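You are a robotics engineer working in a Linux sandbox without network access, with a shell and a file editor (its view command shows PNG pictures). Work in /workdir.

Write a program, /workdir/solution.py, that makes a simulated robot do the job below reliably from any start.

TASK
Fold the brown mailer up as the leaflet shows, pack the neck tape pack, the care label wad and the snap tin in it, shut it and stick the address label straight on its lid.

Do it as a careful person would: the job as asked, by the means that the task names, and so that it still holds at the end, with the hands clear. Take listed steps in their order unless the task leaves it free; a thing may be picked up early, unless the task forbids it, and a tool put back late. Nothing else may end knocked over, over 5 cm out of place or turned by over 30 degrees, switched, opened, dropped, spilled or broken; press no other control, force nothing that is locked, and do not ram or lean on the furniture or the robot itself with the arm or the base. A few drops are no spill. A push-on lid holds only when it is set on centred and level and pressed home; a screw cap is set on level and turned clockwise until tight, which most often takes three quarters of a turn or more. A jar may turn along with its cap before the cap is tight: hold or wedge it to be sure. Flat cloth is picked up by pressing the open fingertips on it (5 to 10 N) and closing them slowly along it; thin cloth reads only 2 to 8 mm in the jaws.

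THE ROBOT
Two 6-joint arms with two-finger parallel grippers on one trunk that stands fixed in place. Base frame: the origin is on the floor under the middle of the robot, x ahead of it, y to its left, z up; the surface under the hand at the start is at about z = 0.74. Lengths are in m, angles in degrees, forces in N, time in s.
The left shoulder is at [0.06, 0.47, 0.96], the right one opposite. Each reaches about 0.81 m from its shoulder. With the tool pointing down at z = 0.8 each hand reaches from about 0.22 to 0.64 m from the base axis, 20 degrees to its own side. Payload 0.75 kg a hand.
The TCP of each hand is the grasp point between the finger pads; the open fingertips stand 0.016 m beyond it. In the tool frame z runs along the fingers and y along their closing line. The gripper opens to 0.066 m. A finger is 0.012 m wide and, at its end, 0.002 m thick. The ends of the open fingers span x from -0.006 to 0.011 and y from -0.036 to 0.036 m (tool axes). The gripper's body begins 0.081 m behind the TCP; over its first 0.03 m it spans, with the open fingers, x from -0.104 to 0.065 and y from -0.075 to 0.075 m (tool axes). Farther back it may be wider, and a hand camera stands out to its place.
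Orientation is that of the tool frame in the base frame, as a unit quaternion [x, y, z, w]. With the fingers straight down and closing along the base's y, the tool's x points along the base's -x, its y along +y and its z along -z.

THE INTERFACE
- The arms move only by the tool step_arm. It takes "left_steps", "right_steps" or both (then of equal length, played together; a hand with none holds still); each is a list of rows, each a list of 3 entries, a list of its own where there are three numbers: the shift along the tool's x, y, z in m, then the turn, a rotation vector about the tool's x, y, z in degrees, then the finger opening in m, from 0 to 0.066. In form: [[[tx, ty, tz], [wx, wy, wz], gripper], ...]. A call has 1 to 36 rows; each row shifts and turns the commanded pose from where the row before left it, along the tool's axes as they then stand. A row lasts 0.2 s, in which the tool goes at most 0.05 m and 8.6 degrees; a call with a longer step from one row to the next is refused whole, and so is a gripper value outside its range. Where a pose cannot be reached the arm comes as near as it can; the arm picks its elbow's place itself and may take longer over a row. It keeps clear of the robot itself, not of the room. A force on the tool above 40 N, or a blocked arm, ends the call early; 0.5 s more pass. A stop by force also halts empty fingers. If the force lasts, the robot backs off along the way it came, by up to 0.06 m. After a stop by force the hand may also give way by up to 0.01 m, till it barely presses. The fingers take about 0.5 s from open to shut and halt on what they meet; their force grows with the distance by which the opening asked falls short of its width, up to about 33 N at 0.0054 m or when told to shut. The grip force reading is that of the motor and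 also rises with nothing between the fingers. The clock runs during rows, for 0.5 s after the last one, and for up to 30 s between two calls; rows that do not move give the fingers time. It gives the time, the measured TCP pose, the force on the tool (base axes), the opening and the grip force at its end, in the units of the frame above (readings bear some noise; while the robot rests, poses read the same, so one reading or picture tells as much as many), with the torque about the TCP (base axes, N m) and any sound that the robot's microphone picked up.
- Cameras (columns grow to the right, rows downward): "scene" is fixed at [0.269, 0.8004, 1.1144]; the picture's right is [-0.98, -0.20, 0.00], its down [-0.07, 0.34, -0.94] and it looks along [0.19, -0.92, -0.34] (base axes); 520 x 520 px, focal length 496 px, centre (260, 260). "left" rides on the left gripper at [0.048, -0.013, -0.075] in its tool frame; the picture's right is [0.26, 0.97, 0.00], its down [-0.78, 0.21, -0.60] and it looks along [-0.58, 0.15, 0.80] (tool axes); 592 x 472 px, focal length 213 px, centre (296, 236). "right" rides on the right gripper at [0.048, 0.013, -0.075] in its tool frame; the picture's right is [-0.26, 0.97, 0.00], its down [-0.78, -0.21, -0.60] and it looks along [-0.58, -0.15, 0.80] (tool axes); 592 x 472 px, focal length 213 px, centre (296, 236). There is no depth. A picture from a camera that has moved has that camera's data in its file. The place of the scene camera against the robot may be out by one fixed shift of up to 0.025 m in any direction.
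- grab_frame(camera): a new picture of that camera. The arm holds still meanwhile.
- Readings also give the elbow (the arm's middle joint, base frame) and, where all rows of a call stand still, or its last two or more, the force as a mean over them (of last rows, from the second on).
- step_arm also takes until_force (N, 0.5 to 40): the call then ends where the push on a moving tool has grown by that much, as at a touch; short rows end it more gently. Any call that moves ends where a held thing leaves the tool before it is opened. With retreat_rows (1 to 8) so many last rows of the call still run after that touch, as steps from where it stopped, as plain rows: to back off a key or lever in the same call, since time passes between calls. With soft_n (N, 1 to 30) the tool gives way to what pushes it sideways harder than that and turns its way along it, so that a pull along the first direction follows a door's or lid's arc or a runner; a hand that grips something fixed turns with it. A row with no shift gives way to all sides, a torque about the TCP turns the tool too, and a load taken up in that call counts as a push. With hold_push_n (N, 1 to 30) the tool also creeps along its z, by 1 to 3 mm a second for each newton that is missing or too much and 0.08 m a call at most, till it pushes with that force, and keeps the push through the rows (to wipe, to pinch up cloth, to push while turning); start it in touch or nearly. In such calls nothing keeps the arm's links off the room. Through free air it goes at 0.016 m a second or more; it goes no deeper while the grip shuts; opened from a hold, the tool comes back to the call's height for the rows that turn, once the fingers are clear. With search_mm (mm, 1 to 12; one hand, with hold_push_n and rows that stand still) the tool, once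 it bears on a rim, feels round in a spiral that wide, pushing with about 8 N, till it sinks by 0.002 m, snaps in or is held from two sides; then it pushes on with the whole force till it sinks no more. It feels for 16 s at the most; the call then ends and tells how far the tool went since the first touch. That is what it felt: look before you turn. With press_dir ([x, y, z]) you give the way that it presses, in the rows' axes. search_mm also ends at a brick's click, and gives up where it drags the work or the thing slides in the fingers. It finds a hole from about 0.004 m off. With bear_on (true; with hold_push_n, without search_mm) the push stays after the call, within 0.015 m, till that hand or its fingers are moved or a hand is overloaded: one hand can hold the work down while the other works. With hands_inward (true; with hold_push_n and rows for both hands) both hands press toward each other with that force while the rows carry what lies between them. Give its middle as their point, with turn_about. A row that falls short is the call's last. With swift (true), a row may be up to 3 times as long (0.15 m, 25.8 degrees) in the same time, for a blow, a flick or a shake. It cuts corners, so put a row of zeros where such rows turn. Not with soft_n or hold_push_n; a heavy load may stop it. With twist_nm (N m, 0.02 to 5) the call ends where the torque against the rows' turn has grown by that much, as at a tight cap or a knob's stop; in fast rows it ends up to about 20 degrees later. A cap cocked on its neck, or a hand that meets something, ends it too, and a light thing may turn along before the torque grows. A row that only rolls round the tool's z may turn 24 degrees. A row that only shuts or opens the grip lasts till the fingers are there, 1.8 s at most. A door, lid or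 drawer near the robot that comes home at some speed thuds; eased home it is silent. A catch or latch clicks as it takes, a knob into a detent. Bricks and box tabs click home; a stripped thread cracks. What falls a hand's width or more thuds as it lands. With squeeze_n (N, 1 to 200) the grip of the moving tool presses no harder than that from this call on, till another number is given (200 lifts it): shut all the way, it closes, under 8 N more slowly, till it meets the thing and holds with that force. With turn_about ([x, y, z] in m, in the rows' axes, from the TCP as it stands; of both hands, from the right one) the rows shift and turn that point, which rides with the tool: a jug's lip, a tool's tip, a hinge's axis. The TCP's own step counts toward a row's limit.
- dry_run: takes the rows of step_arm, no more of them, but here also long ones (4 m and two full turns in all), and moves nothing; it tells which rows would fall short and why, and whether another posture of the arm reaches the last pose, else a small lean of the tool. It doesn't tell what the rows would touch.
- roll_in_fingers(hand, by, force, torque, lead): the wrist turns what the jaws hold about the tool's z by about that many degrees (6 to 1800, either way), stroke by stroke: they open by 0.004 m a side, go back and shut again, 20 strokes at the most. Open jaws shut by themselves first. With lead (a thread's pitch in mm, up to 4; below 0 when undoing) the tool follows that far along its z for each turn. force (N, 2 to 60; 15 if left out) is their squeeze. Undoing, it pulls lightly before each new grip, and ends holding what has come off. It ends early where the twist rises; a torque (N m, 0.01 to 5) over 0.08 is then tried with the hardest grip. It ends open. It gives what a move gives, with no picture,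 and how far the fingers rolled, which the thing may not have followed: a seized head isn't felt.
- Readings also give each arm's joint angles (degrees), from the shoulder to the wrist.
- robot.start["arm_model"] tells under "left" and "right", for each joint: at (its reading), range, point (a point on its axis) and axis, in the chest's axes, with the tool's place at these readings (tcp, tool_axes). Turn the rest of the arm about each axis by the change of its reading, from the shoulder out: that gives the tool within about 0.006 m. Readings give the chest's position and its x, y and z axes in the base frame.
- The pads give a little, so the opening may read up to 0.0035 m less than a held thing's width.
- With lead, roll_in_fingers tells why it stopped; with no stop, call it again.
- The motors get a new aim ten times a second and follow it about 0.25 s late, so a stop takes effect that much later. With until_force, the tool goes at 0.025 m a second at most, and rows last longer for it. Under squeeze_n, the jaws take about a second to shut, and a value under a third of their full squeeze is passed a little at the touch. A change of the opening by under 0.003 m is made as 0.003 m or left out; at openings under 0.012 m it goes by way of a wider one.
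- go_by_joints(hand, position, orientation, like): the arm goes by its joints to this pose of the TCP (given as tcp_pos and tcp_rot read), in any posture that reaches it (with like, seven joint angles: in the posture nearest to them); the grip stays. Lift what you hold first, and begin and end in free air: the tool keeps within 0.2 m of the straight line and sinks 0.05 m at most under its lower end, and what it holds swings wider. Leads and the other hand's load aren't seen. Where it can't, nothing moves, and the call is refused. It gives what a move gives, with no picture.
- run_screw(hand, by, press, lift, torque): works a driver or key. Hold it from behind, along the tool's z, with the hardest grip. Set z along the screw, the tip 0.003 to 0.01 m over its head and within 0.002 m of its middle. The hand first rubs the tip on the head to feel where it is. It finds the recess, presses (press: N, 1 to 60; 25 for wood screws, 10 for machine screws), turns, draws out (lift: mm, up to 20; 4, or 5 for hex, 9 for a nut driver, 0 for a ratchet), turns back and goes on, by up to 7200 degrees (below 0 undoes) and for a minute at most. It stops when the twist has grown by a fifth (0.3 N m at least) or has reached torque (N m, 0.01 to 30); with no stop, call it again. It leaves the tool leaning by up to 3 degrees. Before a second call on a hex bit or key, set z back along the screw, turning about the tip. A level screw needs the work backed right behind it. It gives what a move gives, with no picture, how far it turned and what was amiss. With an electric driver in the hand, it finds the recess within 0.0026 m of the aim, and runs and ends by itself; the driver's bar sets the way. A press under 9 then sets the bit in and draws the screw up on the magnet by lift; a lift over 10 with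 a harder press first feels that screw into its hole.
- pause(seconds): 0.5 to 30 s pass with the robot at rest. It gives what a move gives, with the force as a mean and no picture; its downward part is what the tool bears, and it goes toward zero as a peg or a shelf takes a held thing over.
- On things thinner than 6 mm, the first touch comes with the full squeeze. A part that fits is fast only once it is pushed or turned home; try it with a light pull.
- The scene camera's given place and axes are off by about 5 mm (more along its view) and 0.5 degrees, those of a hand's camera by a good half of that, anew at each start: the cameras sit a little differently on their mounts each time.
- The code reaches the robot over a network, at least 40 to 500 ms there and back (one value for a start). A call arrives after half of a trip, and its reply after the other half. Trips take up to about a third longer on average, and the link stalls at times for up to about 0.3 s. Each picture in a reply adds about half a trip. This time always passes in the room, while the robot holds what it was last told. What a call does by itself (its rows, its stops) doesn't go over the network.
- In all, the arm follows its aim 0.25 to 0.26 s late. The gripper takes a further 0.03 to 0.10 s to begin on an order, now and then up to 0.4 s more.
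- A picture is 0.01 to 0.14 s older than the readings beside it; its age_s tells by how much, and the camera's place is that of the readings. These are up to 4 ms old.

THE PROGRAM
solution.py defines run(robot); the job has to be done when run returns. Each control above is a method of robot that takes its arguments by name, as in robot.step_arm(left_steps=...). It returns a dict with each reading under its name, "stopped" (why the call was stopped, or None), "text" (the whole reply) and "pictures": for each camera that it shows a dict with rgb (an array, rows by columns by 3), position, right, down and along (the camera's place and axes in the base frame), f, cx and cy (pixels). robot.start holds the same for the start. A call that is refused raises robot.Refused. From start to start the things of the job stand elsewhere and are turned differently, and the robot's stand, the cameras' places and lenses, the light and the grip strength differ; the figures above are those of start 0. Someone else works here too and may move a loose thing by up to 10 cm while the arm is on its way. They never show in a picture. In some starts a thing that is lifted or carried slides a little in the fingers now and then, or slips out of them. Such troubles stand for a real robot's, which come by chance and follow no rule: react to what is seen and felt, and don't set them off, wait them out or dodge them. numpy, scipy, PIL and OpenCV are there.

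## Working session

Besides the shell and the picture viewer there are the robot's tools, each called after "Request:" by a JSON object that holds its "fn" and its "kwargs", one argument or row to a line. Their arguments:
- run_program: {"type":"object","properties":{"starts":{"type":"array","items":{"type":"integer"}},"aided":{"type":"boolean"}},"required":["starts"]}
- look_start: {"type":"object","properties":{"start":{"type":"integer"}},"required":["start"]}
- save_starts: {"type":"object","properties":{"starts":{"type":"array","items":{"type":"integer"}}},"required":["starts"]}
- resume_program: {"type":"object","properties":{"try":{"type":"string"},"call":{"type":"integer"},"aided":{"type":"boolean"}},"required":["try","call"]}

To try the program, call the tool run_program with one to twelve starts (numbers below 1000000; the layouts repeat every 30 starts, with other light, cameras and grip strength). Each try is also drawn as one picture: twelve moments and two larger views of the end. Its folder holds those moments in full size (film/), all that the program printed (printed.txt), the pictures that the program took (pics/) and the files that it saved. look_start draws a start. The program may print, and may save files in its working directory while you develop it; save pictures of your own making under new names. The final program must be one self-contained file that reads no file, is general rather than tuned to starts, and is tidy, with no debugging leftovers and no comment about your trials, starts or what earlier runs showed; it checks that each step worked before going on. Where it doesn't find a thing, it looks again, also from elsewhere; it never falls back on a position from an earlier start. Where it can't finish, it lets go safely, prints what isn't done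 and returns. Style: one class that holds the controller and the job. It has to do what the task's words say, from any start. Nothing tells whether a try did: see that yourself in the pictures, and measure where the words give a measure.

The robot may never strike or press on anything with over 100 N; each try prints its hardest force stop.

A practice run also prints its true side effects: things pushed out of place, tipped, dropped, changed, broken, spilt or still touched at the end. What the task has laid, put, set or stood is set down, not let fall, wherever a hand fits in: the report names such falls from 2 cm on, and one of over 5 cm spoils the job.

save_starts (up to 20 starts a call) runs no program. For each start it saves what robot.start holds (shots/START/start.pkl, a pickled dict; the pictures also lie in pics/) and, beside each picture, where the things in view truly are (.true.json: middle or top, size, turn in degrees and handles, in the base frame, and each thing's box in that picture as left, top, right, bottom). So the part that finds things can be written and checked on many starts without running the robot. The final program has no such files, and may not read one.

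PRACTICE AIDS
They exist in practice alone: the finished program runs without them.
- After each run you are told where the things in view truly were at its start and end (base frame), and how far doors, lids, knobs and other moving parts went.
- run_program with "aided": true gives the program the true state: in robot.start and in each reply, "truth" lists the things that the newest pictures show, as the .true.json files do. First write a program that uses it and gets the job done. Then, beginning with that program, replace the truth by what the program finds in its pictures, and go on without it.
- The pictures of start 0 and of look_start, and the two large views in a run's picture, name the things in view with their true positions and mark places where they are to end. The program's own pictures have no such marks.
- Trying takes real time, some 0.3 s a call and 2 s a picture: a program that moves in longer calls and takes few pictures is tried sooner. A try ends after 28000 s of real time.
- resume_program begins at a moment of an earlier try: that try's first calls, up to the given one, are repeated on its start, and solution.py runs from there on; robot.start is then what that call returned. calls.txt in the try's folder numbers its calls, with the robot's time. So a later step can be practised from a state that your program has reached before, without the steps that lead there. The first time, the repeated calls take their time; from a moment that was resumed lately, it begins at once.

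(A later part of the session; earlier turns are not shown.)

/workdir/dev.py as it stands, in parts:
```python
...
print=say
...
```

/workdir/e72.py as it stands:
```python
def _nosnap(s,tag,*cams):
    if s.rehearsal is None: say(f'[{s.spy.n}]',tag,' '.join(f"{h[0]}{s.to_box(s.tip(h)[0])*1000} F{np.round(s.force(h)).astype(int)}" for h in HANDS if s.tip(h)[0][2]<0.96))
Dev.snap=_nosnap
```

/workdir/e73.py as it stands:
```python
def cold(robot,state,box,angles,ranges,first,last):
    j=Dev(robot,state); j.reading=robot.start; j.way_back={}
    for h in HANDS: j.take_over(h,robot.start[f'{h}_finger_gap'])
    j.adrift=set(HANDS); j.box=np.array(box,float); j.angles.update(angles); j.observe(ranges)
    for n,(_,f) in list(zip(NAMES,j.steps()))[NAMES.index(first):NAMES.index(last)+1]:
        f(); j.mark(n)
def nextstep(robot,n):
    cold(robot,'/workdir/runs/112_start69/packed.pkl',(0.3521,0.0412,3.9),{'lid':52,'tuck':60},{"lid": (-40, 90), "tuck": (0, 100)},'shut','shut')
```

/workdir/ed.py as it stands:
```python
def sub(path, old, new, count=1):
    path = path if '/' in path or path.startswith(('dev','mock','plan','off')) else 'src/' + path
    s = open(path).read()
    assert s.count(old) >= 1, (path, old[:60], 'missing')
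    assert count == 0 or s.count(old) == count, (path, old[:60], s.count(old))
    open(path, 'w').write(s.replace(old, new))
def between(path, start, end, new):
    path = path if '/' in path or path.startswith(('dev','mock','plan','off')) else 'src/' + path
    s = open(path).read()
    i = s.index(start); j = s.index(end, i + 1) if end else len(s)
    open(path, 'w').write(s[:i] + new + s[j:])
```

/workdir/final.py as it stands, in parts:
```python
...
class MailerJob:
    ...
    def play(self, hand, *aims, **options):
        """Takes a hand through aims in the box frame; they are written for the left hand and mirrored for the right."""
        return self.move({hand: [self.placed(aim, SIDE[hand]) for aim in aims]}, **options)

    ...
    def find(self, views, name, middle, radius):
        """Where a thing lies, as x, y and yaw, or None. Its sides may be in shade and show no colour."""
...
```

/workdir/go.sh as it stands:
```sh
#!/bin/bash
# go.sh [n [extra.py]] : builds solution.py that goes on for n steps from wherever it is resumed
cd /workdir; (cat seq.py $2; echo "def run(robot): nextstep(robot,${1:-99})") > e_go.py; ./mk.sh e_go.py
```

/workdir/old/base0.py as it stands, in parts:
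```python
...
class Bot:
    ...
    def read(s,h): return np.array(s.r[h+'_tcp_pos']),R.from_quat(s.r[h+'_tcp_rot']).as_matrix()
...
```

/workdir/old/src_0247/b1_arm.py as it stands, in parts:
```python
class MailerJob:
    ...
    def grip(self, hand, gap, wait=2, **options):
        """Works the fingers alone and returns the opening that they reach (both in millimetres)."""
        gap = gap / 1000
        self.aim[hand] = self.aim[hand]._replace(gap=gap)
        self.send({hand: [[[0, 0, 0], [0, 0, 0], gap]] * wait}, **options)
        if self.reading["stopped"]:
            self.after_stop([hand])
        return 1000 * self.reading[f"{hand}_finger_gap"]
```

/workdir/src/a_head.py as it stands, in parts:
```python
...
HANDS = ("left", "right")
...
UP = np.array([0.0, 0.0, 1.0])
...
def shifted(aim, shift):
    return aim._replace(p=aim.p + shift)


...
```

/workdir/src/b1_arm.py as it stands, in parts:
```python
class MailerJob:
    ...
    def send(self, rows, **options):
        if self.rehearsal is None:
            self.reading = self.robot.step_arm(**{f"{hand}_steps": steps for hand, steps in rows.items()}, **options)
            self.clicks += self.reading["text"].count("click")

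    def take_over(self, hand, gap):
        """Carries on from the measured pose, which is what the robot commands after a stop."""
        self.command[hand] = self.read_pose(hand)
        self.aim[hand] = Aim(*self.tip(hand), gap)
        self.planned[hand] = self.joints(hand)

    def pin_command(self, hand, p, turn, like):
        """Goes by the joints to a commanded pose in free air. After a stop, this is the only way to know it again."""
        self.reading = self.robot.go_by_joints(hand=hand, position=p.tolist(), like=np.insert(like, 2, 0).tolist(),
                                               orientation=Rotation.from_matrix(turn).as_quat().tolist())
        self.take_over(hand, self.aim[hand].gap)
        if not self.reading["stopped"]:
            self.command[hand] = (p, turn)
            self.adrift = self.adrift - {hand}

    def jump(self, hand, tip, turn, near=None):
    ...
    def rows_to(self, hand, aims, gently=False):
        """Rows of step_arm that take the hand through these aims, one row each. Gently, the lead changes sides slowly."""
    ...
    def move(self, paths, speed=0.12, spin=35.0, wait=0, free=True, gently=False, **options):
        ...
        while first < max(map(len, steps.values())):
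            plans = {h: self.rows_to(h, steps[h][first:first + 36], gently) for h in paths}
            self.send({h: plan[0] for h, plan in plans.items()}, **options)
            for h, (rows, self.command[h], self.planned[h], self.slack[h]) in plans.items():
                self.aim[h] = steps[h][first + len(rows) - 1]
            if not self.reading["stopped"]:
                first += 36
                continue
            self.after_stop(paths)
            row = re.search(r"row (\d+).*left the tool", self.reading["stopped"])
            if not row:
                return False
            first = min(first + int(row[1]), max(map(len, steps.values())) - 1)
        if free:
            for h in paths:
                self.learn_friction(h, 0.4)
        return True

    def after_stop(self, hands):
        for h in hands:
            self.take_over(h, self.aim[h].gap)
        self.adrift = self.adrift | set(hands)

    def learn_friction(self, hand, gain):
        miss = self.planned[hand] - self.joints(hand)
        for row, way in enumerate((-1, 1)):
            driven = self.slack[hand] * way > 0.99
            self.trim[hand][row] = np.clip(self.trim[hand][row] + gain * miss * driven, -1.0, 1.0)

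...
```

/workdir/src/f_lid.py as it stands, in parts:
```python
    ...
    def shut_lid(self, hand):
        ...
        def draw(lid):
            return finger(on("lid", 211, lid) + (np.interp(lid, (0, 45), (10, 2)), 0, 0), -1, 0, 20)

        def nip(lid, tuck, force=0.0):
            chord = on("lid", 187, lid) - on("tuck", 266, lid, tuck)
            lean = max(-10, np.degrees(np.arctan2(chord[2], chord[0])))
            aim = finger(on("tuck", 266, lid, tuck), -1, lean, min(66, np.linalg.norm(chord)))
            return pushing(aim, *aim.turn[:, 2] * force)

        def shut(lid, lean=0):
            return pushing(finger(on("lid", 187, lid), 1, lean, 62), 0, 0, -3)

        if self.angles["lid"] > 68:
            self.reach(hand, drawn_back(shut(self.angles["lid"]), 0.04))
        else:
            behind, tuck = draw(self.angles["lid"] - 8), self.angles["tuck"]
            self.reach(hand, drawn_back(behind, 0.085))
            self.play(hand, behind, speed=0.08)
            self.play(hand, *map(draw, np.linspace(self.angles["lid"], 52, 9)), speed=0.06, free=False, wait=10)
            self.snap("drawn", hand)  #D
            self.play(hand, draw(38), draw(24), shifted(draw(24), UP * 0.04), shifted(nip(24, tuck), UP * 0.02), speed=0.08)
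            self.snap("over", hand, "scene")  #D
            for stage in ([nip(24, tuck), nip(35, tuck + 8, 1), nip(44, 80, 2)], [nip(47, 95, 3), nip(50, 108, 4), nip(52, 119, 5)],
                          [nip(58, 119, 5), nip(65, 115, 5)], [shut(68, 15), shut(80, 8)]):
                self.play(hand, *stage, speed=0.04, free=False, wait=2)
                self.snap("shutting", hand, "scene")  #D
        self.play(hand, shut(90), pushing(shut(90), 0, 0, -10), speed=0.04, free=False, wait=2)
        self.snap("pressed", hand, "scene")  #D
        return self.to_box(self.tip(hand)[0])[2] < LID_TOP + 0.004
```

Request:
{"fn": "resume_program", "kwargs": {
  "try": "112_start69",
  "call": 575,
  "aided": true
}}

```text
start 69: the program ran to its end; ended at 1737 s after 257 calls; force stops 4, the hardest at 41 N; side effects: none; picture: runs/113_start69/film.png
truly, at the start (base frame, m): brown mailer middle [0.392, 0.172, 0.741], turned -65.0 degrees; neck tape pack middle [0.551, 0.43, 0.756], turned -117.0 degrees; brown mailer inside top [0.395, 0.174, 0.743], turned -65.0 degrees; care label wad middle [0.425, 0.487, 0.757], turned -110.0 degrees; snap tin middle [0.485, 0.455, 0.757], turned -114.0 degrees; address label middle [0.415, -0.206, 0.816], turned -69.0 degrees; brown mailer right front ear middle [0.362, 0.031, 0.741], turned to -0.0 degrees (shut 90.0, open 0.0); brown mailer front wall middle [0.312, 0.135, 0.741], turned to 0.0 degrees (shut 90.0, open 0.0); brown mailer right outer wall middle [0.444, 0.059, 0.741], turned to -0.0 degrees (shut 90.0, open 0.0); brown mailer right wall top middle [0.459, 0.027, 0.741], turned to 0.0 degrees (shut 90.0, open 0.0); brown mailer right inner wall middle [0.474, -0.004, 0.741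], turned to 0.0 degrees (shut 90.0, open 0.0); brown mailer left front ear middle [0.264, 0.24, 0.741], turned to -0.0 degrees (shut 90.0, open 0.0); trim board middle [0.489, 0.458, 0.744], turned -114.0 degrees; label feeder middle [0.472, -0.184, 0.777], turned -69.0 degrees; brown mailer right back ear middle [0.519, 0.105, 0.741], turned to 0.0 degrees (shut 90.0, open 0.0); brown mailer left inner wall middle [0.309, 0.348, 0.741], turned to 0.0 degrees (shut 90.0, open 0.0)
truly, at the end (base frame, m): brown mailer middle [0.352, 0.048, 0.741], turned -84.0 degrees; neck tape pack middle [0.358, -0.007, 0.751], turned 4.0 degrees; brown mailer inside top [0.355, 0.048, 0.743], turned -84.0 degrees; care label wad middle [0.35, 0.106, 0.752], turned 4.0 degrees; snap tin middle [0.351, 0.053, 0.752], turned -79.0 degrees; address label middle [0.415, -0.206, 0.816], turned -69.0 degrees; brown mailer left lid wing middle [0.369, 0.13, 0.857], turned to 95.0 degrees (shut 90.0, open 0.0); brown mailer right lid wing middle [0.385, -0.029, 0.857], turned to 94.6 degrees (shut 90.0, open 0.0); brown mailer left wall top middle [0.342, 0.138, 0.805], turned to 88.8 degrees (shut 90.0, open 0.0); brown mailer right wall top middle [0.361, -0.042, 0.805], turned to 81.4 degrees (shut 90.0, open 0.0); brown mailer left outer wall middle [0.342, 0.141, 0.773], turned to 89.6 degrees (shut 90.0, open 0.0); brown mailer left inner wall middle [0.343, 0.134, 0.774], turned to 90.6 degrees (shut 90.0, open 0.0); brown mailer left front ear middle [0.311, 0.135, 0.771], turned to 89.5 degrees (shut 90.0, open 0.0); brown mailer tuck flap middle [0.367, 0.05, 0.923], turned to 62.5 degrees (shut 90.0, open 0.0); brown mailer right outer wall middle [0.361, -0.045, 0.773],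 turned to 89.6 degrees (shut 90.0, open 0.0); brown mailer right inner wall middle [0.36, -0.038, 0.775], turned to 97.9 degrees (shut 90.0, open 0.0)
truly, parts that move: brown mailer right front ear turns from 90 (shut) to 0 (open) degrees: -0 at the start, -53 to 146 on the way, 89.5 at the end; brown mailer front wall turns from 90 (shut) to 0 (open) degrees: 0 at the start, 0 to 154.8 on the way, 90.6 at the end; brown mailer right outer wall turns from 90 (shut) to 0 (open) degrees: -0 at the start, -1 to 90.4 on the way, 89.6 at the end; brown mailer right wall top turns from 90 (shut) to 0 (open) degrees: 0 at the start, -0.6 to 99.9 on the way, 81.4 at the end; brown mailer right inner wall turns from 90 (shut) to 0 (open) degrees: 0 at the start, -0.6 to 115.8 on the way, 97.9 at the end; brown mailer left front ear turns from 90 (shut) to 0 (open) degrees: -0 at the start, -25.2 to 142.2 on the way, 89.5 at the end; brown mailer right back ear turns from 90 (shut) to 0 (open) degrees: 0 at the start, -43.3 to 146.1 on the way, 89.5 at the end; brown mailer left inner wall turns from 90 (shut) to 0 (open) degrees: 0 at the start, -0.2 to 113.2 on the way, 90.6 at the end
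```

```bash
cd /workdir; cut -c1-250 runs/113_start69/out.txt | sed 's/lfe=.*lw=/lw=/' | head -90
```

```text
[544] see box [0.351, 0.041, 0.741] 4 t0 F=90? B=90? L=-31? T=62? lw=95 rw=94 | l[-19.7 190.2 170.7] F[-6  1  0] r[ -18.8 -187.3  165.2] F[-7 -3  1]
      fit 0.79 [352.1  41.1   3.8] {'lid': 52.4, 'tuck': 48.3}
    pinned -88.69236053160971 66.79388032694433
    pinch tuck 1.9
[558] reopened box [0.351, 0.041, 0.742] 4 t0 F=91 B=88 L=-38 T=46 lw=95 rw=94 | l[124.8  57.8 190.1] F[-6  2  3] r[ 12.8 -89.1  66.4] F[ 0 -1 20]
[563] see box [0.352, 0.041, 0.742] 4 t0 F=91 B=89 L=-5 T=49 lw=95 rw=94 | l[-21.1 189.5 170.7] F[2 0 3] r[ 11.  -89.1  66.4] F[ 2  2 18]
      fit 0.87 [353.5  41.3   4. ] {'lid': -5.1, 'tuck': 52.1}
[567] drawn box [0.351, 0.041, 0.741] 4 t0 F=91 B=91 L=48 T=49 lw=95 rw=94 | l[  0.1  34.2 126.7] F[ 7 -7  0] r[ 10.8 -89.2  66.4] F[ 1  1 18]
[570] over box [0.351, 0.041, 0.742] 4 t0 F=91 B=91 L=11 T=54 lw=95 rw=94 | l[  7.1  32.4 188.3] F[-7  8 -1] r[ 10.8 -89.2  66.4] F[ 0  0 19]
  STOP 571 step_arm stopped in row 13 (left hand): the force on the tool passed its limit at 41 N (the readings are from after the
[573] shutting box [0.351, 0.041, 0.741] 4 t0 F=91 B=90 L=23 T=55 lw=95 rw=94 | l[ -8.3  32.5 151.6] F[-1  4  6] r[ 10.8 -89.3  66.2] F[-2 -1  1]
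[576] shutting box [0.348, 0.039, 0.741] 6 t0 F=91 B=91 L=18 T=96 lw=95 rw=94 | l[  0.3  29.6 133.1] F[ 7 -2 15] r[ 11.6 -89.9  66.9] F[-2 -2  1]
[579] shutting box [0.348, 0.038, 0.741] 6 t0 F=91 B=91 L=30 T=106 lw=95 rw=94 | l[ -6.8  28.7 111.8] F[ 2  5 22] r[ 11.7 -90.   66.9] F[-1 -2  0]
[582] shutting box [0.345, 0.038, 0.741] 6 t0 F=91 B=91 L=27 T=71 lw=95 rw=94 | l[-12.6  29.5 111.5] F[ 1 13 32] r[ 11.6 -89.7  67.1] F[ 1 -1  1]
  STOP 583 step_arm stopped in row 4 (left hand): the force on the tool passed its limit at 40 N (the readings are from after the 
[585] pressed box [0.343, 0.038, 0.741] 6 t0 F=91 B=91 L=17 T=76 lw=95 rw=94 | l[ -3.1  29.2 118.9] F[ 6 -6  5] r[ 11.8 -89.5  67.4] F[-1  0 -1]
  STOP 586 step_arm stopped in row 2 (left hand): the held thing left the tool; the commanded pose is now the measured one
[595] see box [0.342, 0.039, 0.741] 7 t0 F=91? B=91? L=10? T=63 lw=95 rw=94 | l[  0.9 187.5 169.2] F[ 5 -3 -2] r[ -16.9 -186.8  185.3] F[ 5  4 -1]
      fit 1.03 [343.4  41.4   6.8] {'lid': 14.4, 'tuck': 57.0, 'left wing': 86.6, 'right wing': 83.4}
    SETBACK the lid did not stay shut
[603] see box [0.342, 0.039, 0.741] 7 t0 F=91? B=91? L=10? T=63 lw=95 rw=94 | l[-20.5 191.8 169.9] F[ 7 -3 -1] r[ -11.8 -183.8  194.7] F[-6 -3  0]
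      fit 1.14 [343.2  39.    6.6] {'lid': 13.3, 'tuck': 58.9}
    pinned -92.33044065006366 64.91244132285424
    pinned -90.94847650606772 64.8812523637966
[624] drawn box [0.341, 0.039, 0.741] 7 t0 F=91 B=91 L=50 T=62 lw=95 rw=94 | l[  0.2  36.1 123.6] F[ 7 -7  0] r[  8.6 -91.6  64.4] F[1 1 5]
[627] over box [0.341, 0.039, 0.741] 7 t0 F=91 B=91 L=14 T=62 lw=95 rw=94 | l[  7.8  34.3 185.1] F[-8  7 -2] r[  8.6 -91.6  64.3] F[2 0 5]
[630] shutting box [0.341, 0.039, 0.741] 7 t0 F=90 B=91? L=46 T=80 lw=95 rw=94 | l[-21.8  34.8 116. ] F[-1  0  4] r[  8.6 -91.7  64.3] F[0 0 5]
[633] shutting box [0.361, 0.041, 0.741] 4 t0 F=90 B=91? L=64 T=82 lw=95 rw=94 | l[-16.5  36.6  97.2] F[ 3 -8 -1] r[  8.6 -92.3  63.6] F[-1  0  2]
[636] shutting box [0.363, 0.041, 0.741] 3 t0 F=90 B=91? L=74 T=76 lw=95 rw=94 | l[-21.8  37.8  79.6] F[ 1 -2  4] r[  8.4 -92.4  63.4] F[0 0 2]
[639] shutting box [0.358, 0.041, 0.741] 5 t0 F=90 B=91? L=83 T=62 lw=95 rw=94 | l[-37.6  37.4  70.9] F[-4  7  2] r[  7.7 -92.8  62.4] F[-1 -2  3]
[642] pressed box [0.358, 0.041, 0.741] 5 t0 F=91 B=91? L=87 T=36 lw=95 rw=94 | l[-38.3  37.3  70.2] F[ 2 -2 23] r[  7.4 -92.9  62.2] F[-1 -2  2]
[650] see box [0.357, 0.042, 0.741] 5 t0 F=91 B=91? L=51 T=49 lw=95 rw=94 | l[-40.7 187.1 171.2] F[ 6 -3 -1] r[ -31.3 -191.5  180.1] F[ 6  5 -2]
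      fit 0.77 [358.4  42.8   5. ] {'lid': 53.7, 'tuck': 95.9, 'left wing': 83.6, 'right wing': 89.6}
    SETBACK the lid did not stay shut
[658] see box [0.357, 0.042, 0.741] 5 t0 F=91 B=91? L=51 T=49 lw=95 rw=94 | l[-19.4 191.2 169. ] F[-5  2  0] r[ -20.3 -189.2  179.3] F[-5 -4  0]
      fit 0.82 [358.3  42.6   4.9] {'lid': 53.7, 'tuck': 47.0}
    pinned -92.53408935393094 63.96846789131361
    pinned -91.63376598526158 64.65299176251315
    pinned -89.90421948069864 65.71359639496322
    pinch tuck 1.9
[691] reopened box [0.357, 0.043, 0.742] 4 t0 F=91 B=88 L=-38 T=45 lw=95 rw=94 | l[125.7  57.1 188.2] F[-6  2  3] r[ 11.3 -90.8  64.5] F[1 0 6]
[696] see box [0.357, 0.043, 0.741] 4 t0 F=91 B=89 L=-5 T=49 lw=95 rw=94 | l[-22.7 189.  169. ] F[1 0 3] r[ 11.3 -91.2  64.5] F[0 0 6]
      fit 0.93 [358.8  43.2   4.4] {'lid': -4.5, 'tuck': 51.3}
[700] drawn box [0.357, 0.043, 0.741] 4 t0 F=91 B=91 L=50 T=49 lw=95 rw=94 | l[ -0.9  35.1 123.6] F[ 8 -7 -1] r[ 11.3 -91.2  64.5] F[1 0 6]
[703] over box [0.357, 0.043, 0.741] 4 t0 F=91 B=91 L=14 T=53 lw=95 rw=94 | l[  9.   35.2 189. ] F[-8  8 -2] r[ 11.3 -91.2  64.5] F[1 1 6]
[706] shutting box [0.357, 0.043, 0.741] 4 t0 F=91 B=91 L=48 T=77 lw=95 rw=94 | l[-23.9  33.5 115.5] F[-4  2  3] r[ 11.3 -91.1  64.5] F[0 0 6]
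[709] shutting box [0.374, 0.045, 0.741] 0 t0 F=91 B=91 L=65 T=82 lw=95 rw=94 | l[-18.2  36.   96.9] F[ 5 -9  0] r[ 10.7 -92.2  62.8] F[1 0 1]
[712] shutting box [0.376, 0.045, 0.741] 0 t0 F=91 B=91 L=75 T=76 lw=95 rw=94 | l[-23.8  36.9  78.9] F[-2  0  4] r[ 10.2 -92.4  62.1] F[0 1 2]
[715] shutting box [0.371, 0.045, 0.741] 1 t0 F=91 B=91 L=84 T=62 lw=95 rw=94 | l[-41.2  36.4  71. ] F[-3  6  3] r[  9.8 -92.7  61.3] F[-1 -1  2]
[718] pressed box [0.371, 0.045, 0.741] 1 t0 F=91 B=91 L=87 T=39 lw=95 rw=94 | l[-41.8  36.1  70.2] F[-5  5 20] r[  9.6 -92.8  61. ] F[ 0 -2  1]
[726] see box [0.37, 0.046, 0.741] 2 t0 F=91 B=91? L=52 T=49 lw=95 rw=94 | l[-40.6 185.1 168.2] F[ 6 -3 -2] r[ -25.1 -194.6  181. ] F[ 6  5 -1]
      fit 1.05 [371.4  48.9   2.2] {'lid': 54.3, 'tuck': 46.8, 'left wing': 84.8, 'right wing': 90.2}
    SETBACK the lid did not stay shut
[734] see box [0.37, 0.046, 0.741] 2 t0 F=91 B=91? L=52 T=49 lw=95 rw=94 | l[-21.3 186.8 171.1] F[-6  2  0] r[ -21.8 -192.3  178.5] F[-5 -5  0]
      fit 1.11 [372.   50.9   2.2] {'lid': 55.2, 'tuck': 43.4}
    pinned -91.51181422067619 66.16349301797786
    pinned -88.57121713944561 66.72142598061338
    pinch tuck 1.9
[758] reopened box [0.371, 0.048, 0.741] 2 t0 F=91 B=91? L=-40 T=43 lw=95 rw=94 | l[129.1  56.6 190.8] F[-6 -1  3] r[ 10.5 -89.   67.1] F[2 2 7]
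[763] see box [0.37, 0.048, 0.742] 2 t0 F=91 B=89 L=-5 T=49 lw=95 rw=94 | l[-19.2 194.  171.6] F[1 0 3] r[  9.9 -86.2  67. ] F[1 1 8]
      fit 0.97 [372.3  48.    2.2] {'lid': -4.6, 'tuck': 51.5}
[767] drawn box [0.37, 0.048, 0.741] 2 t0 F=91 B=91 L=49 T=49 lw=95 rw=94 | l[ -0.9  34.6 124.5] F[ 7 -8  0] r[  9.8 -86.3  67. ] F[1 1 9]
[770] over box [0.37, 0.048, 0.741] 2 t0 F=91 B=91 L=12 T=53 lw=95 rw=94 | l[  8.6  33.3 191. ] F[-9  9 -3] r[  9.8 -86.3  67. ] F[1 2 7]
[773] shutting box [0.37, 0.048, 0.742] 2 t0 F=91 B=84 L=34 T=47 lw=95 rw=94 | l[-10.4  31.9 147.2] F[ 2  2 36] r[ 10.3 -86.9  66.8] F[1 1 7]
[776] shutting box [0.37, 0.048, 0.742] 2 t0 F=91 B=86 L=31 T=79 lw=95 rw=94 | l[ -4.1  31.3 134.2] F[ 0  3 24] r[ 10.2 -87.   66.7] F[ 1  0 10]
[779] shutting box [0.37, 0.047, 0.742] 2 t0 F=91 B=84? L=48 T=79 lw=95 rw=94 | l[-15.1  30.7 114.3] F[-10  12  32] r[ 10.4 -87.2  66.8] F[2 0 9]
  STOP 780 step_arm stopped in row 6 (left hand): the force on the tool passed its limit at 40 N (the readings are from after the 
[782] shutting box [0.371, 0.047, 0.741] 2 t0 F=91 B=91 L=28 T=74 lw=95 rw=94 | l[-10.3  30.4 121. ] F[ 3 -1  5] r[ 10.1 -87.2  66.8] F[-2 -2  2]
  STOP 783 step_arm stopped in row 9 (left hand): the force on the tool passed its limit at 40 N (the readings are from after the 
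[785] pressed box [0.366, 0.047, 0.741] 3 t0 F=91 B=91 L=19 T=77 lw=95 rw=94 | l[ -3.7  30.3 127.6] F[ 4 -2  3] r[ 10.2 -87.2  67.4] F[-1  0  0]
  STOP 786 step_arm stopped in row 2 (left hand): the held thing left the tool; the commanded pose is now the measured one
[795] see box [0.352, 0.048, 0.741] 6 t0 F=91? B=91? L=6? T=62 lw=95 rw=95 | l[ 12.8 188.7 168.9] F[ 6 -3 -1] r[ -12.7 -188.8  191. ] F[6 5 0]
      fit 1.08 [353.5  48.5   6. ] {'lid': 10.5, 'tuck': 58.2, 'left wing': 92.2, 'right wing': 94.0}
ERROR Setback('the lid did not stay shut') run:2175 > nextstep:2174 > cold:2172 > persist:1976 > finish:2018 > shut:2000 > check:1176
```

```bash
cd /workdir; python3 - <<'P'
import glob,re
for d in sorted(glob.glob('runs/10[68]_*/')+glob.glob('runs/112_*/')):
    L=open(d+'out.txt').read().split('\n')
    for i,l in enumerate(L):
        if 'STOP' in l:
            pre=next((x for x in L[i::-1] if '| l[' in x or re.search(r'\] \w+.* l\[',x)),''); post=next((x for x in L[i:] if '| l[' in x or re.search(r'\] \w+.* l\[',x)),'')
            f=lambda x: x.split('box')[0][:16]+' '+x[x.find(' l['):]
            print(d[5:-1],re.sub(r'step_arm stopped in ','',l)[7:52],'||',f(pre),'||',f(post))
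P
```

```text
106_start6 583 row 6 (left hand): the held thing left th || [571] down   l[ 6.7 49.4 15.4] F[-1 -3  9] r[ -22.3 -190.7  174. ] F[ 2  1 -1] || [604] down   l[6.7 5.2 9.2] F[-4  9  5] r[ -22.9 -190.5  174.1] F[0 0 0]
108_start33 412 row 8 (right hand): the held thing left t || [405] started   l[-26.6  86.8  39.7] F[1 0 9] r[  0.5 -76.9  37.6] F[ -5 -12   6] || [416] closed   l[-17.7 190.7 171.1] F[-2  0 -1] r[  0.8 -88.9  32.5] F[ 6 10 -5]
108_start34 303 row 8 (left hand): the held thing left th || [298] started   l[-1.9 74.8 37.6] F[-4  6  4] r[  0.3 -35.9   3.2] F[-2 -2 18] || [307] closed   l[-4.3 88.1 26.4] F[ 4 -6 -5] r[ -19.9 -188.8  169.6] F[-2  1  0]
108_start36 433 row 1 (right hand): the held thing left t || [430] started   l[-24.9  84.1  39.7] F[ 0  1 12] r[  0.1 -79.   37.2] F[ -5 -14   7] || [441] closed   l[-20.7 190.2 168.8] F[ 4 -2 -2] r[ -0.8 -89.4  28.8] F[ 3 10 -2]
112_start69 369 row 2 (right hand): the held thing left t || [366] started l[  l[-26.2  87.1  39.1] F[ 0  0 12] r[ -3.2 -77.1  34.2] F[ -6 -11   6] || [376] closed l[-  l[-19.5 191.3 167.4] F[ 4 -3 -2] r[ -4.4 -96.2  22.9] F[ 4  7 -4]
112_start74 150 row 5 (left hand): the force on the tool  || [138] see   l[112.2  57.8 105.3] F[ 2  0 -2] r[ -16.8 -193.6  168.9] F[ 7  5 -1] || [154] back deep   l[-20.2  57.5  72.2] F[-5  1 10] r[ -15.8 -185.4  172.7] F[-1  1  0]
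112_start74 151 row 7 (left hand): the force on the tool  || [138] see   l[112.2  57.8 105.3] F[ 2  0 -2] r[ -16.8 -193.6  168.9] F[ 7  5 -1] || [154] back deep   l[-20.2  57.5  72.2] F[-5  1 10] r[ -15.8 -185.4  172.7] F[-1  1  0]
112_start74 659 row 2 (right hand): the force on the tool || [655] see   l[-18.6 189.2 170.6] F[ 5 -6 -4] r[ -21.6 -190.1  169.3] F[-8 -2 -1] ||  
112_start76 574 row 1 (left hand): the force on the tool  || [573] down l[ 5.  l[ 5.8  2.8 11. ] F[-5  7  8] r[ -18.9 -190.9  167.8] F[1 0 0] || [580] see   l[-25.9  28.  121.2] F[ 5 -9 -3] r[ -19.6 -190.1  167.7] F[0 0 0]
```

```bash
cd /workdir; sed -n '/^30[0-6] /p' runs/108_start34/trace.txt | cut -c1-200; echo; sed -n '/^36[5-9] /p;/^37[0-4] /p' runs/112_start69/trace.txt | cut -c1-220; echo;  sed -n '/^43[1-8] /p' runs/108_start36/trace.txt | cut -c1-220; grep "see box" runs/112_start74/out.txt | sed -n 8,16p | sed 's/box.*|//'; grep -h "STOP" -A1 runs/0*/out.txt runs/10*/out.txt | grep -A1 "left the tool" | grep "| l\[.*r\[" | sed 's/box.*|//' | head -30; grep -n "def begin_roll" -A42 src/e_fold.py
```

```text
300 t599 roll_left_wall>let_up rx4 [-18.7 -45.2  95.3] F[ 4 10 -2] g0.0 
301 t606 stand_by>travel rx32 [ -19.5 -188.9  170.5] F[ 0 -1  4] g66.0 
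302 t608 finish_roll>lock_side lx4 [-4.3 75.1 21.8] F[-4  5  3] g34.4 
303 t611 finish_roll>lock_side lx8 [-5.1 83.9 17.5] F[-1  2  4] g27.6 stopped in row 8 (left hand): the held thing left the tool; the commanded pose is now the measured one
304 t612 finish_roll>lock_side lx1 [-4.1 82.8 18.6] F[-2  5  1] g27.4 
305 t614 lock_side>grip lx4 [-4.  81.9 19.1] F[-2  2  0] g9.0 
306 t615 finish_roll>lock_side lx6 [-4.3 88.1 26.4] F[ 4 -6 -5] g8.0 

365 t866 begin_roll>start_roll rx3 [ -4.  -91.8  49.8] F[ 0  3 10] g25.2 
366 t868 begin_roll>start_roll rx4 [ -3.2 -77.1  34.2] F[ -6 -11   6] g44.2 
367 t871 roll_right_wall>slide lx3 [-26.2  87.2  39.1] F[-1 -1 12] g8.4 rx3 [ -3.1 -76.6  34.3] F[ -4 -10   6] g44.4 
368 t872 finish_right_wall>leave_wall lx1 [-25.1  87.3  39.5] F[ 0  2 -5] g8.4 
369 t874 leave_wall>grip lx2 [-22.9  86.   43. ] F[ 2 -4  2] g34.6 stopped in row 2 (right hand): the held thing left the tool; the commanded pose is now the measured one
370 t875 finish_right_wall>leave_wall lx4 [-35.7  84.9 125.5] F[ 0  0 -5] g34.6 
371 t876 travel>pin_command lx0 [-36.8  84.5 126.4] F[-2  3 -2] g34.6 
372 t882 stand_by>travel lx23 [-19.3 190.4 167.2] F[ 7 -6 -1] g66.0 
373 t883 finish_roll>lock_side rx4 [ -4.8 -77.5  23.2] F[-2 -6  3] g34.8 
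374 t886 finish_roll>lock_side rx8 [ -5.8 -85.9  21.6] F[1 8 4] g26.6 

431 t880 roll_right_wall>slide lx3 [-24.9  84.1  39.7] F[ 0  2 12] g8.6 rx3 [  0.2 -78.3  37. ] F[ -3 -14   6] g44.5 
432 t881 finish_right_wall>leave_wall lx1 [-24.   84.4  40.3] F[-1  5 -6] g8.6 
433 t882 leave_wall>grip lx2 [-23.1  82.   42.7] F[-2  1  0] g34.6 stopped in row 1 (right hand): the held thing left the tool; the commanded pose is now the measured one
434 t884 finish_right_wall>leave_wall lx4 [-37.4  78.6 120.8] F[ 0  0 -4] g34.6 
435 t885 travel>pin_command lx0 [-39.1  78.5 121.2] F[ 0  0 -3] g34.6 
436 t890 stand_by>travel lx22 [-20.2 189.5 169.6] F[ 6 -2  0] g65.9 
437 t891 finish_roll>lock_side rx4 [ -0.8 -77.3  29.8] F[-3 -7  4] g35.2 
438 t894 finish_roll>lock_side rx8 [ -0.6 -82.9  27.9] F[ 2  7 -2] g27.8 
[117] see  l[149.9  65.1 158. ] F[-7  2  1] r[-135.1  -50.7  196.4] F[ 1 -9  0]
[122] see  l[117.5  63.7 100.5] F[ 8 -1 -4] r[-24.5 -38.9  44. ] F[-4 -2 -2]
[124] see  l[112.1  63.8 102.8] F[ 8 -2 -3] r[ -2.1 -38.4  31.5] F[ 3 11  2]
[138] see  l[112.2  57.8 105.3] F[ 2  0 -2] r[ -16.8 -193.6  168.9] F[ 7  5 -1]
[162] see  l[-20.6 196.6 169.7] F[ 8 -1 -2] r[ -15.8 -179.9  172.5] F[2 2 1]
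[183] see  l[-18.3 190.8 169.6] F[ 5 -2 -2] r[ -18.6 -188.3  173.1] F[ 6  5 -1]
[204] see  l[-17.7 192.3 171.2] F[ 7 -2 -2] r[ -18.6 -189.2  170.5] F[ 6  5 -2]
[216] see  l[-23.3 192.7 170.7] F[ 5 -2 -2] r[ -22.6 -189.   170.2] F[ 5  6 -1]
[237] see  l[-20.  190.8 169.4] F[ 5 -3 -2] r[ -22.2 -189.8  169.9] F[ 5  6 -1]
[248] (160, 9)  l[-0.2 83.4 28.2] F[ 1 -2  4] r[  8.8 -46.1   6.2] F[-1  1  3]
[261] (180, 0)  l[ 0.2 86.6 33.9] F[ 1 -2  0] r[  0.2 -74.6  49.4] F[-1 -1  0]
[242] lifted  l[-3.5 92.3 23.2] F[0 1 2] r[ -20.5 -189.8  172.6] F[1 2 1]
[298] lifted  l[-22.  190.1 173.4] F[-2 -1 -1] r[ -1.7 -90.7  25.6] F[ 2  6 -2]
[253] lifted  l[-1.1 90.7 27.6] F[ 2 -4  0] r[ -20.5 -191.   167.6] F[-2 -2  0]
[299] lifted  l[-20.6 190.1 173.2] F[-1 -1 -2] r[ -5.5 -91.2  25.9] F[ 0 -1  2]
[288] see  l[-18.1 193.5 177.7] F[ 7 -5 -2] r[ -16.6 -185.6  168.7] F[-1  0 -1]
[337] lifted  l[-21.7 189.6 171.2] F[-3  0 -2] r[ -4.7 -90.8  20.4] F[3 6 4]
[307] lifted  l[-3.3 90.1 21.3] F[ 1 -2  1] r[ -21.6 -189.2  166.7] F[0 0 0]
[314] lifted  l[-1.6 90.  25.9] F[ 4 -8 -4] r[ -21.7 -189.3  166.5] F[1 0 0]
[321] lifted  l[-1.6 91.2 27.5] F[ 4 -8 -5] r[ -21.7 -189.3  166.6] F[0 0 1]
[321] lifted  l[ 0.5 87.6 30. ] F[ 3 -6 -4] r[ -20.9 -187.8  169.3] F[1 0 0]
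[328] lifted  l[ 0.1 90.3 33.4] F[ 1 -1 -2] r[ -21.1 -188.1  169. ] F[1 0 0]
[342] lifted  l[-5.8 91.6 21.7] F[ 2 -2 -1] r[ -23.1 -192.8  162.7] F[-1 -1  0]
[349] lifted  l[-5.4 87.1 28.2] F[ 4 -8 -4] r[ -22.8 -193.   162.9] F[ 0 -1  0]
[351] lifted  l[-0.8 86.6 24.5] F[ 5 -7 -4] r[ -22.2 -192.1  167. ] F[-2  1  1]
[355] pushed  l[-3.8 85.  16.2] F[-2  4  0] r[ 35.7 -94.5  49. ] F[ 1 -3  1]
[363] pushed  l[-3.3 84.5 15. ] F[-3  3 -6] r[ 37.3 -96.6  49.1] F[1 0 0]
[411] pushed  l[-3.2 84.6 15.8] F[ 1  0 -4] r[ -23.5 -192.   163.6] F[-1  0  0]
[424] pushed  l[-1.9 83.6 19.9] F[-1  2 -4] r[ -23.3 -191.6  164.1] F[ 0  0 -1]
[381] pushed  l[-3.1 84.  16.8] F[-1  0  0] r[ -19.1 -188.7  168.2] F[-1  0  0]
[475] see  l[ -5.2 184.5 171.6] F[0 0 1] r[  11.2 -196.7  172.1] F[ 6  4 -2]
377:    def begin_roll(self, hand):
378-        """Brings the fingers astride the half-rolled wall, from however far that has got."""
379-        outer, curl = self.angles[f"{hand} outer"], self.angles[f"{hand} top"] + self.angles[f"{hand} inner"]
380-        if outer > 78 and curl > 150:
381-            self.reach(hand, drawn_back(self.rolling(135, 15, 48), 0.08))
382-        elif outer > 25 and curl > 80:
383-            self.restart_roll(hand)
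384-        else:
385-            if outer < 32:
386-                self.raise_side(hand)
387-            self.start_roll(hand)
388-        self.angles.update({f"{hand} outer": 90, f"{hand} top": 70, f"{hand} inner": 50})
389-
390-    def lock_side(self, hand):
391-        """Squeezes the roll shut, then strokes down it with the lightest grip, which draws the tabs into their slots."""
392-        def astride(w, lean=0.0, gap=0.0, force=0.0):
393-            return pose((-4, 90, w), ry(-12) @ facing(-90, lean, -90), gap, (0, 0, -force))
394-
395-        self.play(hand, self.rolling(135, 15, 48), self.rolling(150, 4, 52), speed=0.04, free=False)
396-        self.play(hand, self.rolling(158, -7, 52), self.rolling(163, -7, 52), speed=0.02, spin=10, free=False, wait=1)
397-        for light in (1, 2, 1):
398-            self.grip(hand, 0, wait=4, squeeze_n=200)
399-            self.play(hand, astride(21), speed=0.02, spin=10, free=False, wait=2)
400-            self.say("closed", self.reading[f"{hand}_finger_gap"]); self.snap("closed", OTHER[hand])  #D
401-            self.grip(hand, 0, wait=8, squeeze_n=light)
402-            self.play(hand, astride(17, force=2), astride(10, force=3), speed=0.004, free=False, wait=2)
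403-            self.say("stroked", self.reading[f"{hand}_finger_gap"]); self.snap("stroked", OTHER[hand])  #D
404-            self.grip(hand, 18, wait=3, squeeze_n=200)
405-            self.play(hand, astride(21, -7, 18), speed=0.02, spin=10, free=False)
406-            self.snap("loose", OTHER[hand])  #D
407-            if self.clicks:
408-                break
409-        self.play(hand, astride(30, 0, 30), astride(95, 0, 30), speed=0.08, free=False)
410-        self.angles.update({f"{hand} top": 80, f"{hand} inner": 100})
411-
412-    def press_home(self, hand):
413-        """Presses on top of a rolled wall, so that its tabs go right into their slots."""
414-        self.press_on(hand, pose((-5, 85.5, 66.5), ry(-8) @ facing(-90, 0), 44), 18, above=0.04)
415-        self.wait(2)
416-        self.snap("home", "scene")  #D
417-        self.let_up(hand)
418-
419-    def hold_wall(self, hand):
```

```bash
cd /workdir; grep -n "after_stop\|adrift\|\"stopped\"" src/*.py; python3 - <<'P'
from ed import sub,between
sub('src/b1_arm.py','''            self.after_stop(paths)
            row = re.search(r"row (\\d+).*left the tool", self.reading["stopped"])
''','''            row = re.search(r"row (\\d+).*left the tool", self.reading["stopped"])
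            self.after_stop(paths)
''')
between('src/b1_arm.py','    def after_stop','    def learn_friction','''    def after_stop(self, moving):
        """A stop makes both hands' commands their measured poses. A hand that was not moving takes up its aim again."""
        aims, self.adrift = dict(self.aim), set(HANDS)
        for h in HANDS:
            self.take_over(h, aims[h].gap)
        for h in set(HANDS) - set(moving):
            with suppress(Setback):
                rows, self.command[h], self.planned[h], self.slack[h] = self.rows_to(h, [aims[h]] * 2)
                self.send({h: rows})
                self.aim[h] = aims[h]

''')
sub('src/f_lid.py','''            behind, tuck = draw(self.angles["lid"] - 8), self.angles["tuck"]
''','''            behind, tuck = draw(self.angles["lid"] - 8), self.angles["tuck"]
            rest = 24 if self.angles["lid"] < -15 else 14  # a lid that has been forward before springs back farther
''')
sub('src/f_lid.py','''            self.play(hand, draw(38), draw(24), shifted(draw(24), UP * 0.04), shifted(nip(24, tuck), UP * 0.02), speed=0.08)
''','''            self.play(hand, draw(38), draw(rest), shifted(draw(rest), UP * 0.04), shifted(nip(rest, tuck), UP * 0.02), speed=0.08)
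''')
sub('src/f_lid.py','''([nip(24, tuck), nip(35, tuck + 8, 1), nip(44, 80, 2)], [nip(47, 95, 3), nip(50, 108, 4), nip(52, 119, 5)],
                          [nip''','''([nip(rest, tuck), nip(rest + 11, tuck + 8, 1), nip(44, 80, 2)],
                          [nip(47, 95, 3), nip(50, 108, 4), nip(52, 119, 5)],
                          [nip''')
P
./go.sh 99 e73.py
```

```text
src/b1_arm.py:19:        self.clicks, self.adrift = 0, set()
src/b1_arm.py:133:        if not self.reading["stopped"]:
src/b1_arm.py:135:            self.adrift = self.adrift - {hand}
src/b1_arm.py:205:            if not self.reading["stopped"]:
src/b1_arm.py:208:            self.after_stop(paths)
src/b1_arm.py:209:            row = re.search(r"row (\d+).*left the tool", self.reading["stopped"])
src/b1_arm.py:218:    def after_stop(self, hands):
src/b1_arm.py:221:        self.adrift = self.adrift | set(hands)
src/b1_arm.py:252:        if self.reading["stopped"] and self.rehearsal is None:
src/b1_arm.py:253:            self.after_stop([hand])
src/b2_room.py:127:        if hand in self.adrift:
```

Request:
{"fn": "resume_program", "kwargs": {
  "try": "112_start69",
  "call": 575,
  "aided": true
}}

```text
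start 69: the program ran to its end; ended at 1423 s after 58 calls; force stops 0; side effects: none; picture: runs/114_start69/film.png
truly, at the start (base frame, m): brown mailer middle [0.392, 0.172, 0.741], turned -65.0 degrees; neck tape pack middle [0.551, 0.43, 0.756], turned -117.0 degrees; brown mailer inside top [0.395, 0.174, 0.743], turned -65.0 degrees; care label wad middle [0.425, 0.487, 0.757], turned -110.0 degrees; snap tin middle [0.485, 0.455, 0.757], turned -114.0 degrees; address label middle [0.415, -0.206, 0.816], turned -69.0 degrees; brown mailer right front ear middle [0.362, 0.031, 0.741], turned to -0.0 degrees (shut 90.0, open 0.0); brown mailer front wall middle [0.312, 0.135, 0.741], turned to 0.0 degrees (shut 90.0, open 0.0); brown mailer right outer wall middle [0.444, 0.059, 0.741], turned to -0.0 degrees (shut 90.0, open 0.0); brown mailer right wall top middle [0.459, 0.027, 0.741], turned to 0.0 degrees (shut 90.0, open 0.0); brown mailer right inner wall middle [0.474, -0.004, 0.741], turned to 0.0 degrees (shut 90.0, open 0.0); brown mailer left front ear middle [0.264, 0.24, 0.741], turned to -0.0 degrees (shut 90.0, open 0.0); trim board middle [0.489, 0.458, 0.744], turned -114.0 degrees; label feeder middle [0.472, -0.184, 0.777], turned -69.0 degrees; brown mailer right back ear middle [0.519, 0.105, 0.741], turned to 0.0 degrees (shut 90.0, open 0.0); brown mailer left inner wall middle [0.309, 0.348, 0.741], turned to 0.0 degrees (shut 90.0, open 0.0)
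truly, at the end (base frame, m): address label middle [0.415, -0.206, 0.816], turned -69.0 degrees; brown mailer left wall top middle [0.346, 0.132, 0.805], turned to 88.8 degrees (shut 90.0, open 0.0); brown mailer right wall top middle [0.358, -0.048, 0.805], turned to 81.1 degrees (shut 90.0, open 0.0); brown mailer left outer wall middle [0.346, 0.135, 0.773], turned to 89.6 degrees (shut 90.0, open 0.0); brown mailer right outer wall middle [0.358, -0.052, 0.773], turned to 89.6 degrees (shut 90.0, open 0.0); brown mailer left lid wing middle [0.348, 0.121, 0.779], turned to 95.2 degrees (shut 90.0, open 0.0); brown mailer left inner wall middle [0.346, 0.128, 0.774], turned to 90.5 degrees (shut 90.0, open 0.0); brown mailer right inner wall middle [0.358, -0.045, 0.775], turned to 98.2 degrees (shut 90.0, open 0.0); label feeder middle [0.472, -0.184, 0.777], turned -69.0 degrees; brown mailer lid middle [0.352, 0.042, 0.802], turned to 91.2 degrees (shut 90.0, open 0.0); brown mailer front wall middle [0.295, 0.038, 0.773], turned to 89.2 degrees (shut 90.0, open 0.0); brown mailer tuck flap middle [0.298, 0.038, 0.772], turned to 88.4 degrees (shut 90.0, open 0.0); brown mailer back wall middle [0.408, 0.045, 0.773], turned to 91.2 degrees (shut 90.0, open 0.0); trim board middle [0.488, 0.458, 0.744], turned -114.0 degrees; pressing cloth middle [0.52, -0.409, 0.762], its own corners [[0.471, -0.491, 0.75], [0.574, -0.483, 0.748], [0.578, -0.334, 0.767], [0.441, -0.345, 0.796]], 35% lying open; cloth dish middle [0.52, -0.42, 0.752], turned -90.0 degrees
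truly, parts that move: brown mailer right front ear turns from 90 (shut) to 0 (open) degrees: -0 at the start, -0 to -0 on the way, -0 at the end; brown mailer front wall turns from 90 (shut) to 0 (open) degrees: 0 at the start, 0 to 90.9 on the way, 89.2 at the end; brown mailer right outer wall turns from 90 (shut) to 0 (open) degrees: -0 at the start, -0 to 90.4 on the way, 89.6 at the end; brown mailer right wall top turns from 90 (shut) to 0 (open) degrees: 0 at the start, 0 to 81.1 on the way, 81.1 at the end; brown mailer right inner wall turns from 90 (shut) to 0 (open) degrees: 0 at the start, 0 to 98.2 on the way, 98.2 at the end; brown mailer left front ear turns from 90 (shut) to 0 (open) degrees: -0 at the start, -0 to 89.5 on the way, 89.5 at the end; brown mailer right back ear turns from 90 (shut) to 0 (open) degrees: 0 at the start, 0 to 0 on the way, 0 at the end; brown mailer left inner wall turns from 90 (shut) to 0 (open) degrees: 0 at the start, 0 to 90.5 on the way, 90.5 at the end
```

```bash
cd /workdir; cut -c1-250 runs/114_start69/out.txt | sed 's/lfe=.*lw=/lw=/' | head -50
```

```text
[544] see box [0.351, 0.041, 0.741] 4 t0 F=90? B=90? L=50 T=49 lw=95 rw=94 | l[-19.7 189.6 171.3] F[-4  1 -1] r[ -17.7 -187.5  164.5] F[-7 -3  1]
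      fit 0.84 [352.   41.3   3.7] {'lid': 52.6, 'tuck': 47.7}
    pinned -89.57449089395745 65.7345084314701
    pinch tuck 1.9
[559] reopened box [0.351, 0.041, 0.742] 4 t0 F=91 B=88 L=-39 T=47 lw=95 rw=94 | l[127.   58.7 190.7] F[-6  2  3] r[  9.5 -89.5  65.5] F[-1  0 21]
[564] see box [0.352, 0.041, 0.741] 4 t0 F=91 B=89 L=-5 T=49 lw=95 rw=94 | l[-20.8 189.9 169.7] F[2 0 4] r[  7.5 -89.5  65.5] F[-2  0 22]
      fit 0.91 [353.5  41.4   4. ] {'lid': -5.0, 'tuck': 51.8}
[568] drawn box [0.352, 0.041, 0.741] 4 t0 F=91 B=91 L=49 T=49 lw=95 rw=94 | l[  0.   34.3 125.1] F[ 7 -5 -1] r[  7.5 -89.5  65.5] F[-2 -1 22]
[571] over box [0.352, 0.041, 0.741] 4 t0 F=91 B=91 L=12 T=49 lw=95 rw=94 | l[ 28.9  33.7 200.6] F[-9  9 -2] r[  7.5 -89.5  65.5] F[-2 -1 21]
[574] shutting box [0.352, 0.041, 0.741] 4 t0 F=91 B=91 L=43 T=81 lw=95 rw=94 | l[-20.5  32.4 120.6] F[ 6 -7  1] r[  7.5 -89.5  65.5] F[-2 -1 22]
[577] shutting box [0.352, 0.041, 0.741] 4 t0 F=91 B=90 L=59 T=111 lw=95 rw=94 | l[-21.4  33.2  98.8] F[ 1 -7 -1] r[  7.6 -89.7  65.4] F[ 1  0 21]
[580] shutting box [0.352, 0.042, 0.741] 4 t0 F=91 B=89 L=70 T=112 lw=95 rw=94 | l[-25.2  34.3  80.7] F[-1 -3  5] r[  7.6 -89.7  65.4] F[ 0  0 21]
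[583] shutting box [0.352, 0.042, 0.741] 4 t0 F=89 B=91 L=82 T=96 lw=95 rw=94 | l[-38.9  36.6  70.7] F[-3  6  3] r[  7.7 -89.6  65.9] F[ 0  0 19]
[586] pressed box [0.352, 0.042, 0.741] 4 t0 F=89 B=91 L=91 T=88 lw=95 rw=94 | l[-41.1  36.8  64.7] F[-1  3 14] r[  7.9 -89.7  65.9] F[ 1 -1 20]
[594] see box [0.352, 0.042, 0.741] 4 t0 F=89 B=91 L=91 T=88 lw=95 rw=94 | l[-19.4 186.6 170.3] F[ 6 -2 -2] r[ -21.3 -192.6  164.9] F[ 6  5 -2]
      fit 1.01 [353.   42.9   4.2] {'lid': 87.7, 'tuck': 90.0, 'left wing': 89.0, 'right wing': 88.5}
[596] see box [0.352, 0.042, 0.741] 4 t0 F=89 B=91 L=91 T=88 lw=95 rw=94? | l[-19.2 185.5 170.3] F[ 6 -2 -2] r[ -21.7 -193.6  164.9] F[ 6  5 -2]
      fit 0.95 [352.9  44.    4.3] {}
MARK shut call 596 t 1421.4
```

```bash
cd /workdir; python3 - <<'P'
from ed import sub
sub('src/b1_arm.py','''        self.take_over(hand, self.aim[hand].gap)
        if not self.reading["stopped"]:
            self.command[hand] = (p, turn)
            self.adrift = self.adrift - {hand}
''','''        if self.reading["stopped"]:
            return self.after_stop([hand])
        self.take_over(hand, self.aim[hand].gap)
        self.command[hand], self.adrift = (p, turn), self.adrift - {hand}
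''')
P
./go.sh 99 e72.py; ./final.sh; python3 -m pyflakes solution.py | head; grep -n "truth" src/*.py
```

```text
unused: ['__init__']
undefined: set()
2023 lines, longest 135 >130: 5
python3.13: No module named pyflakes
```

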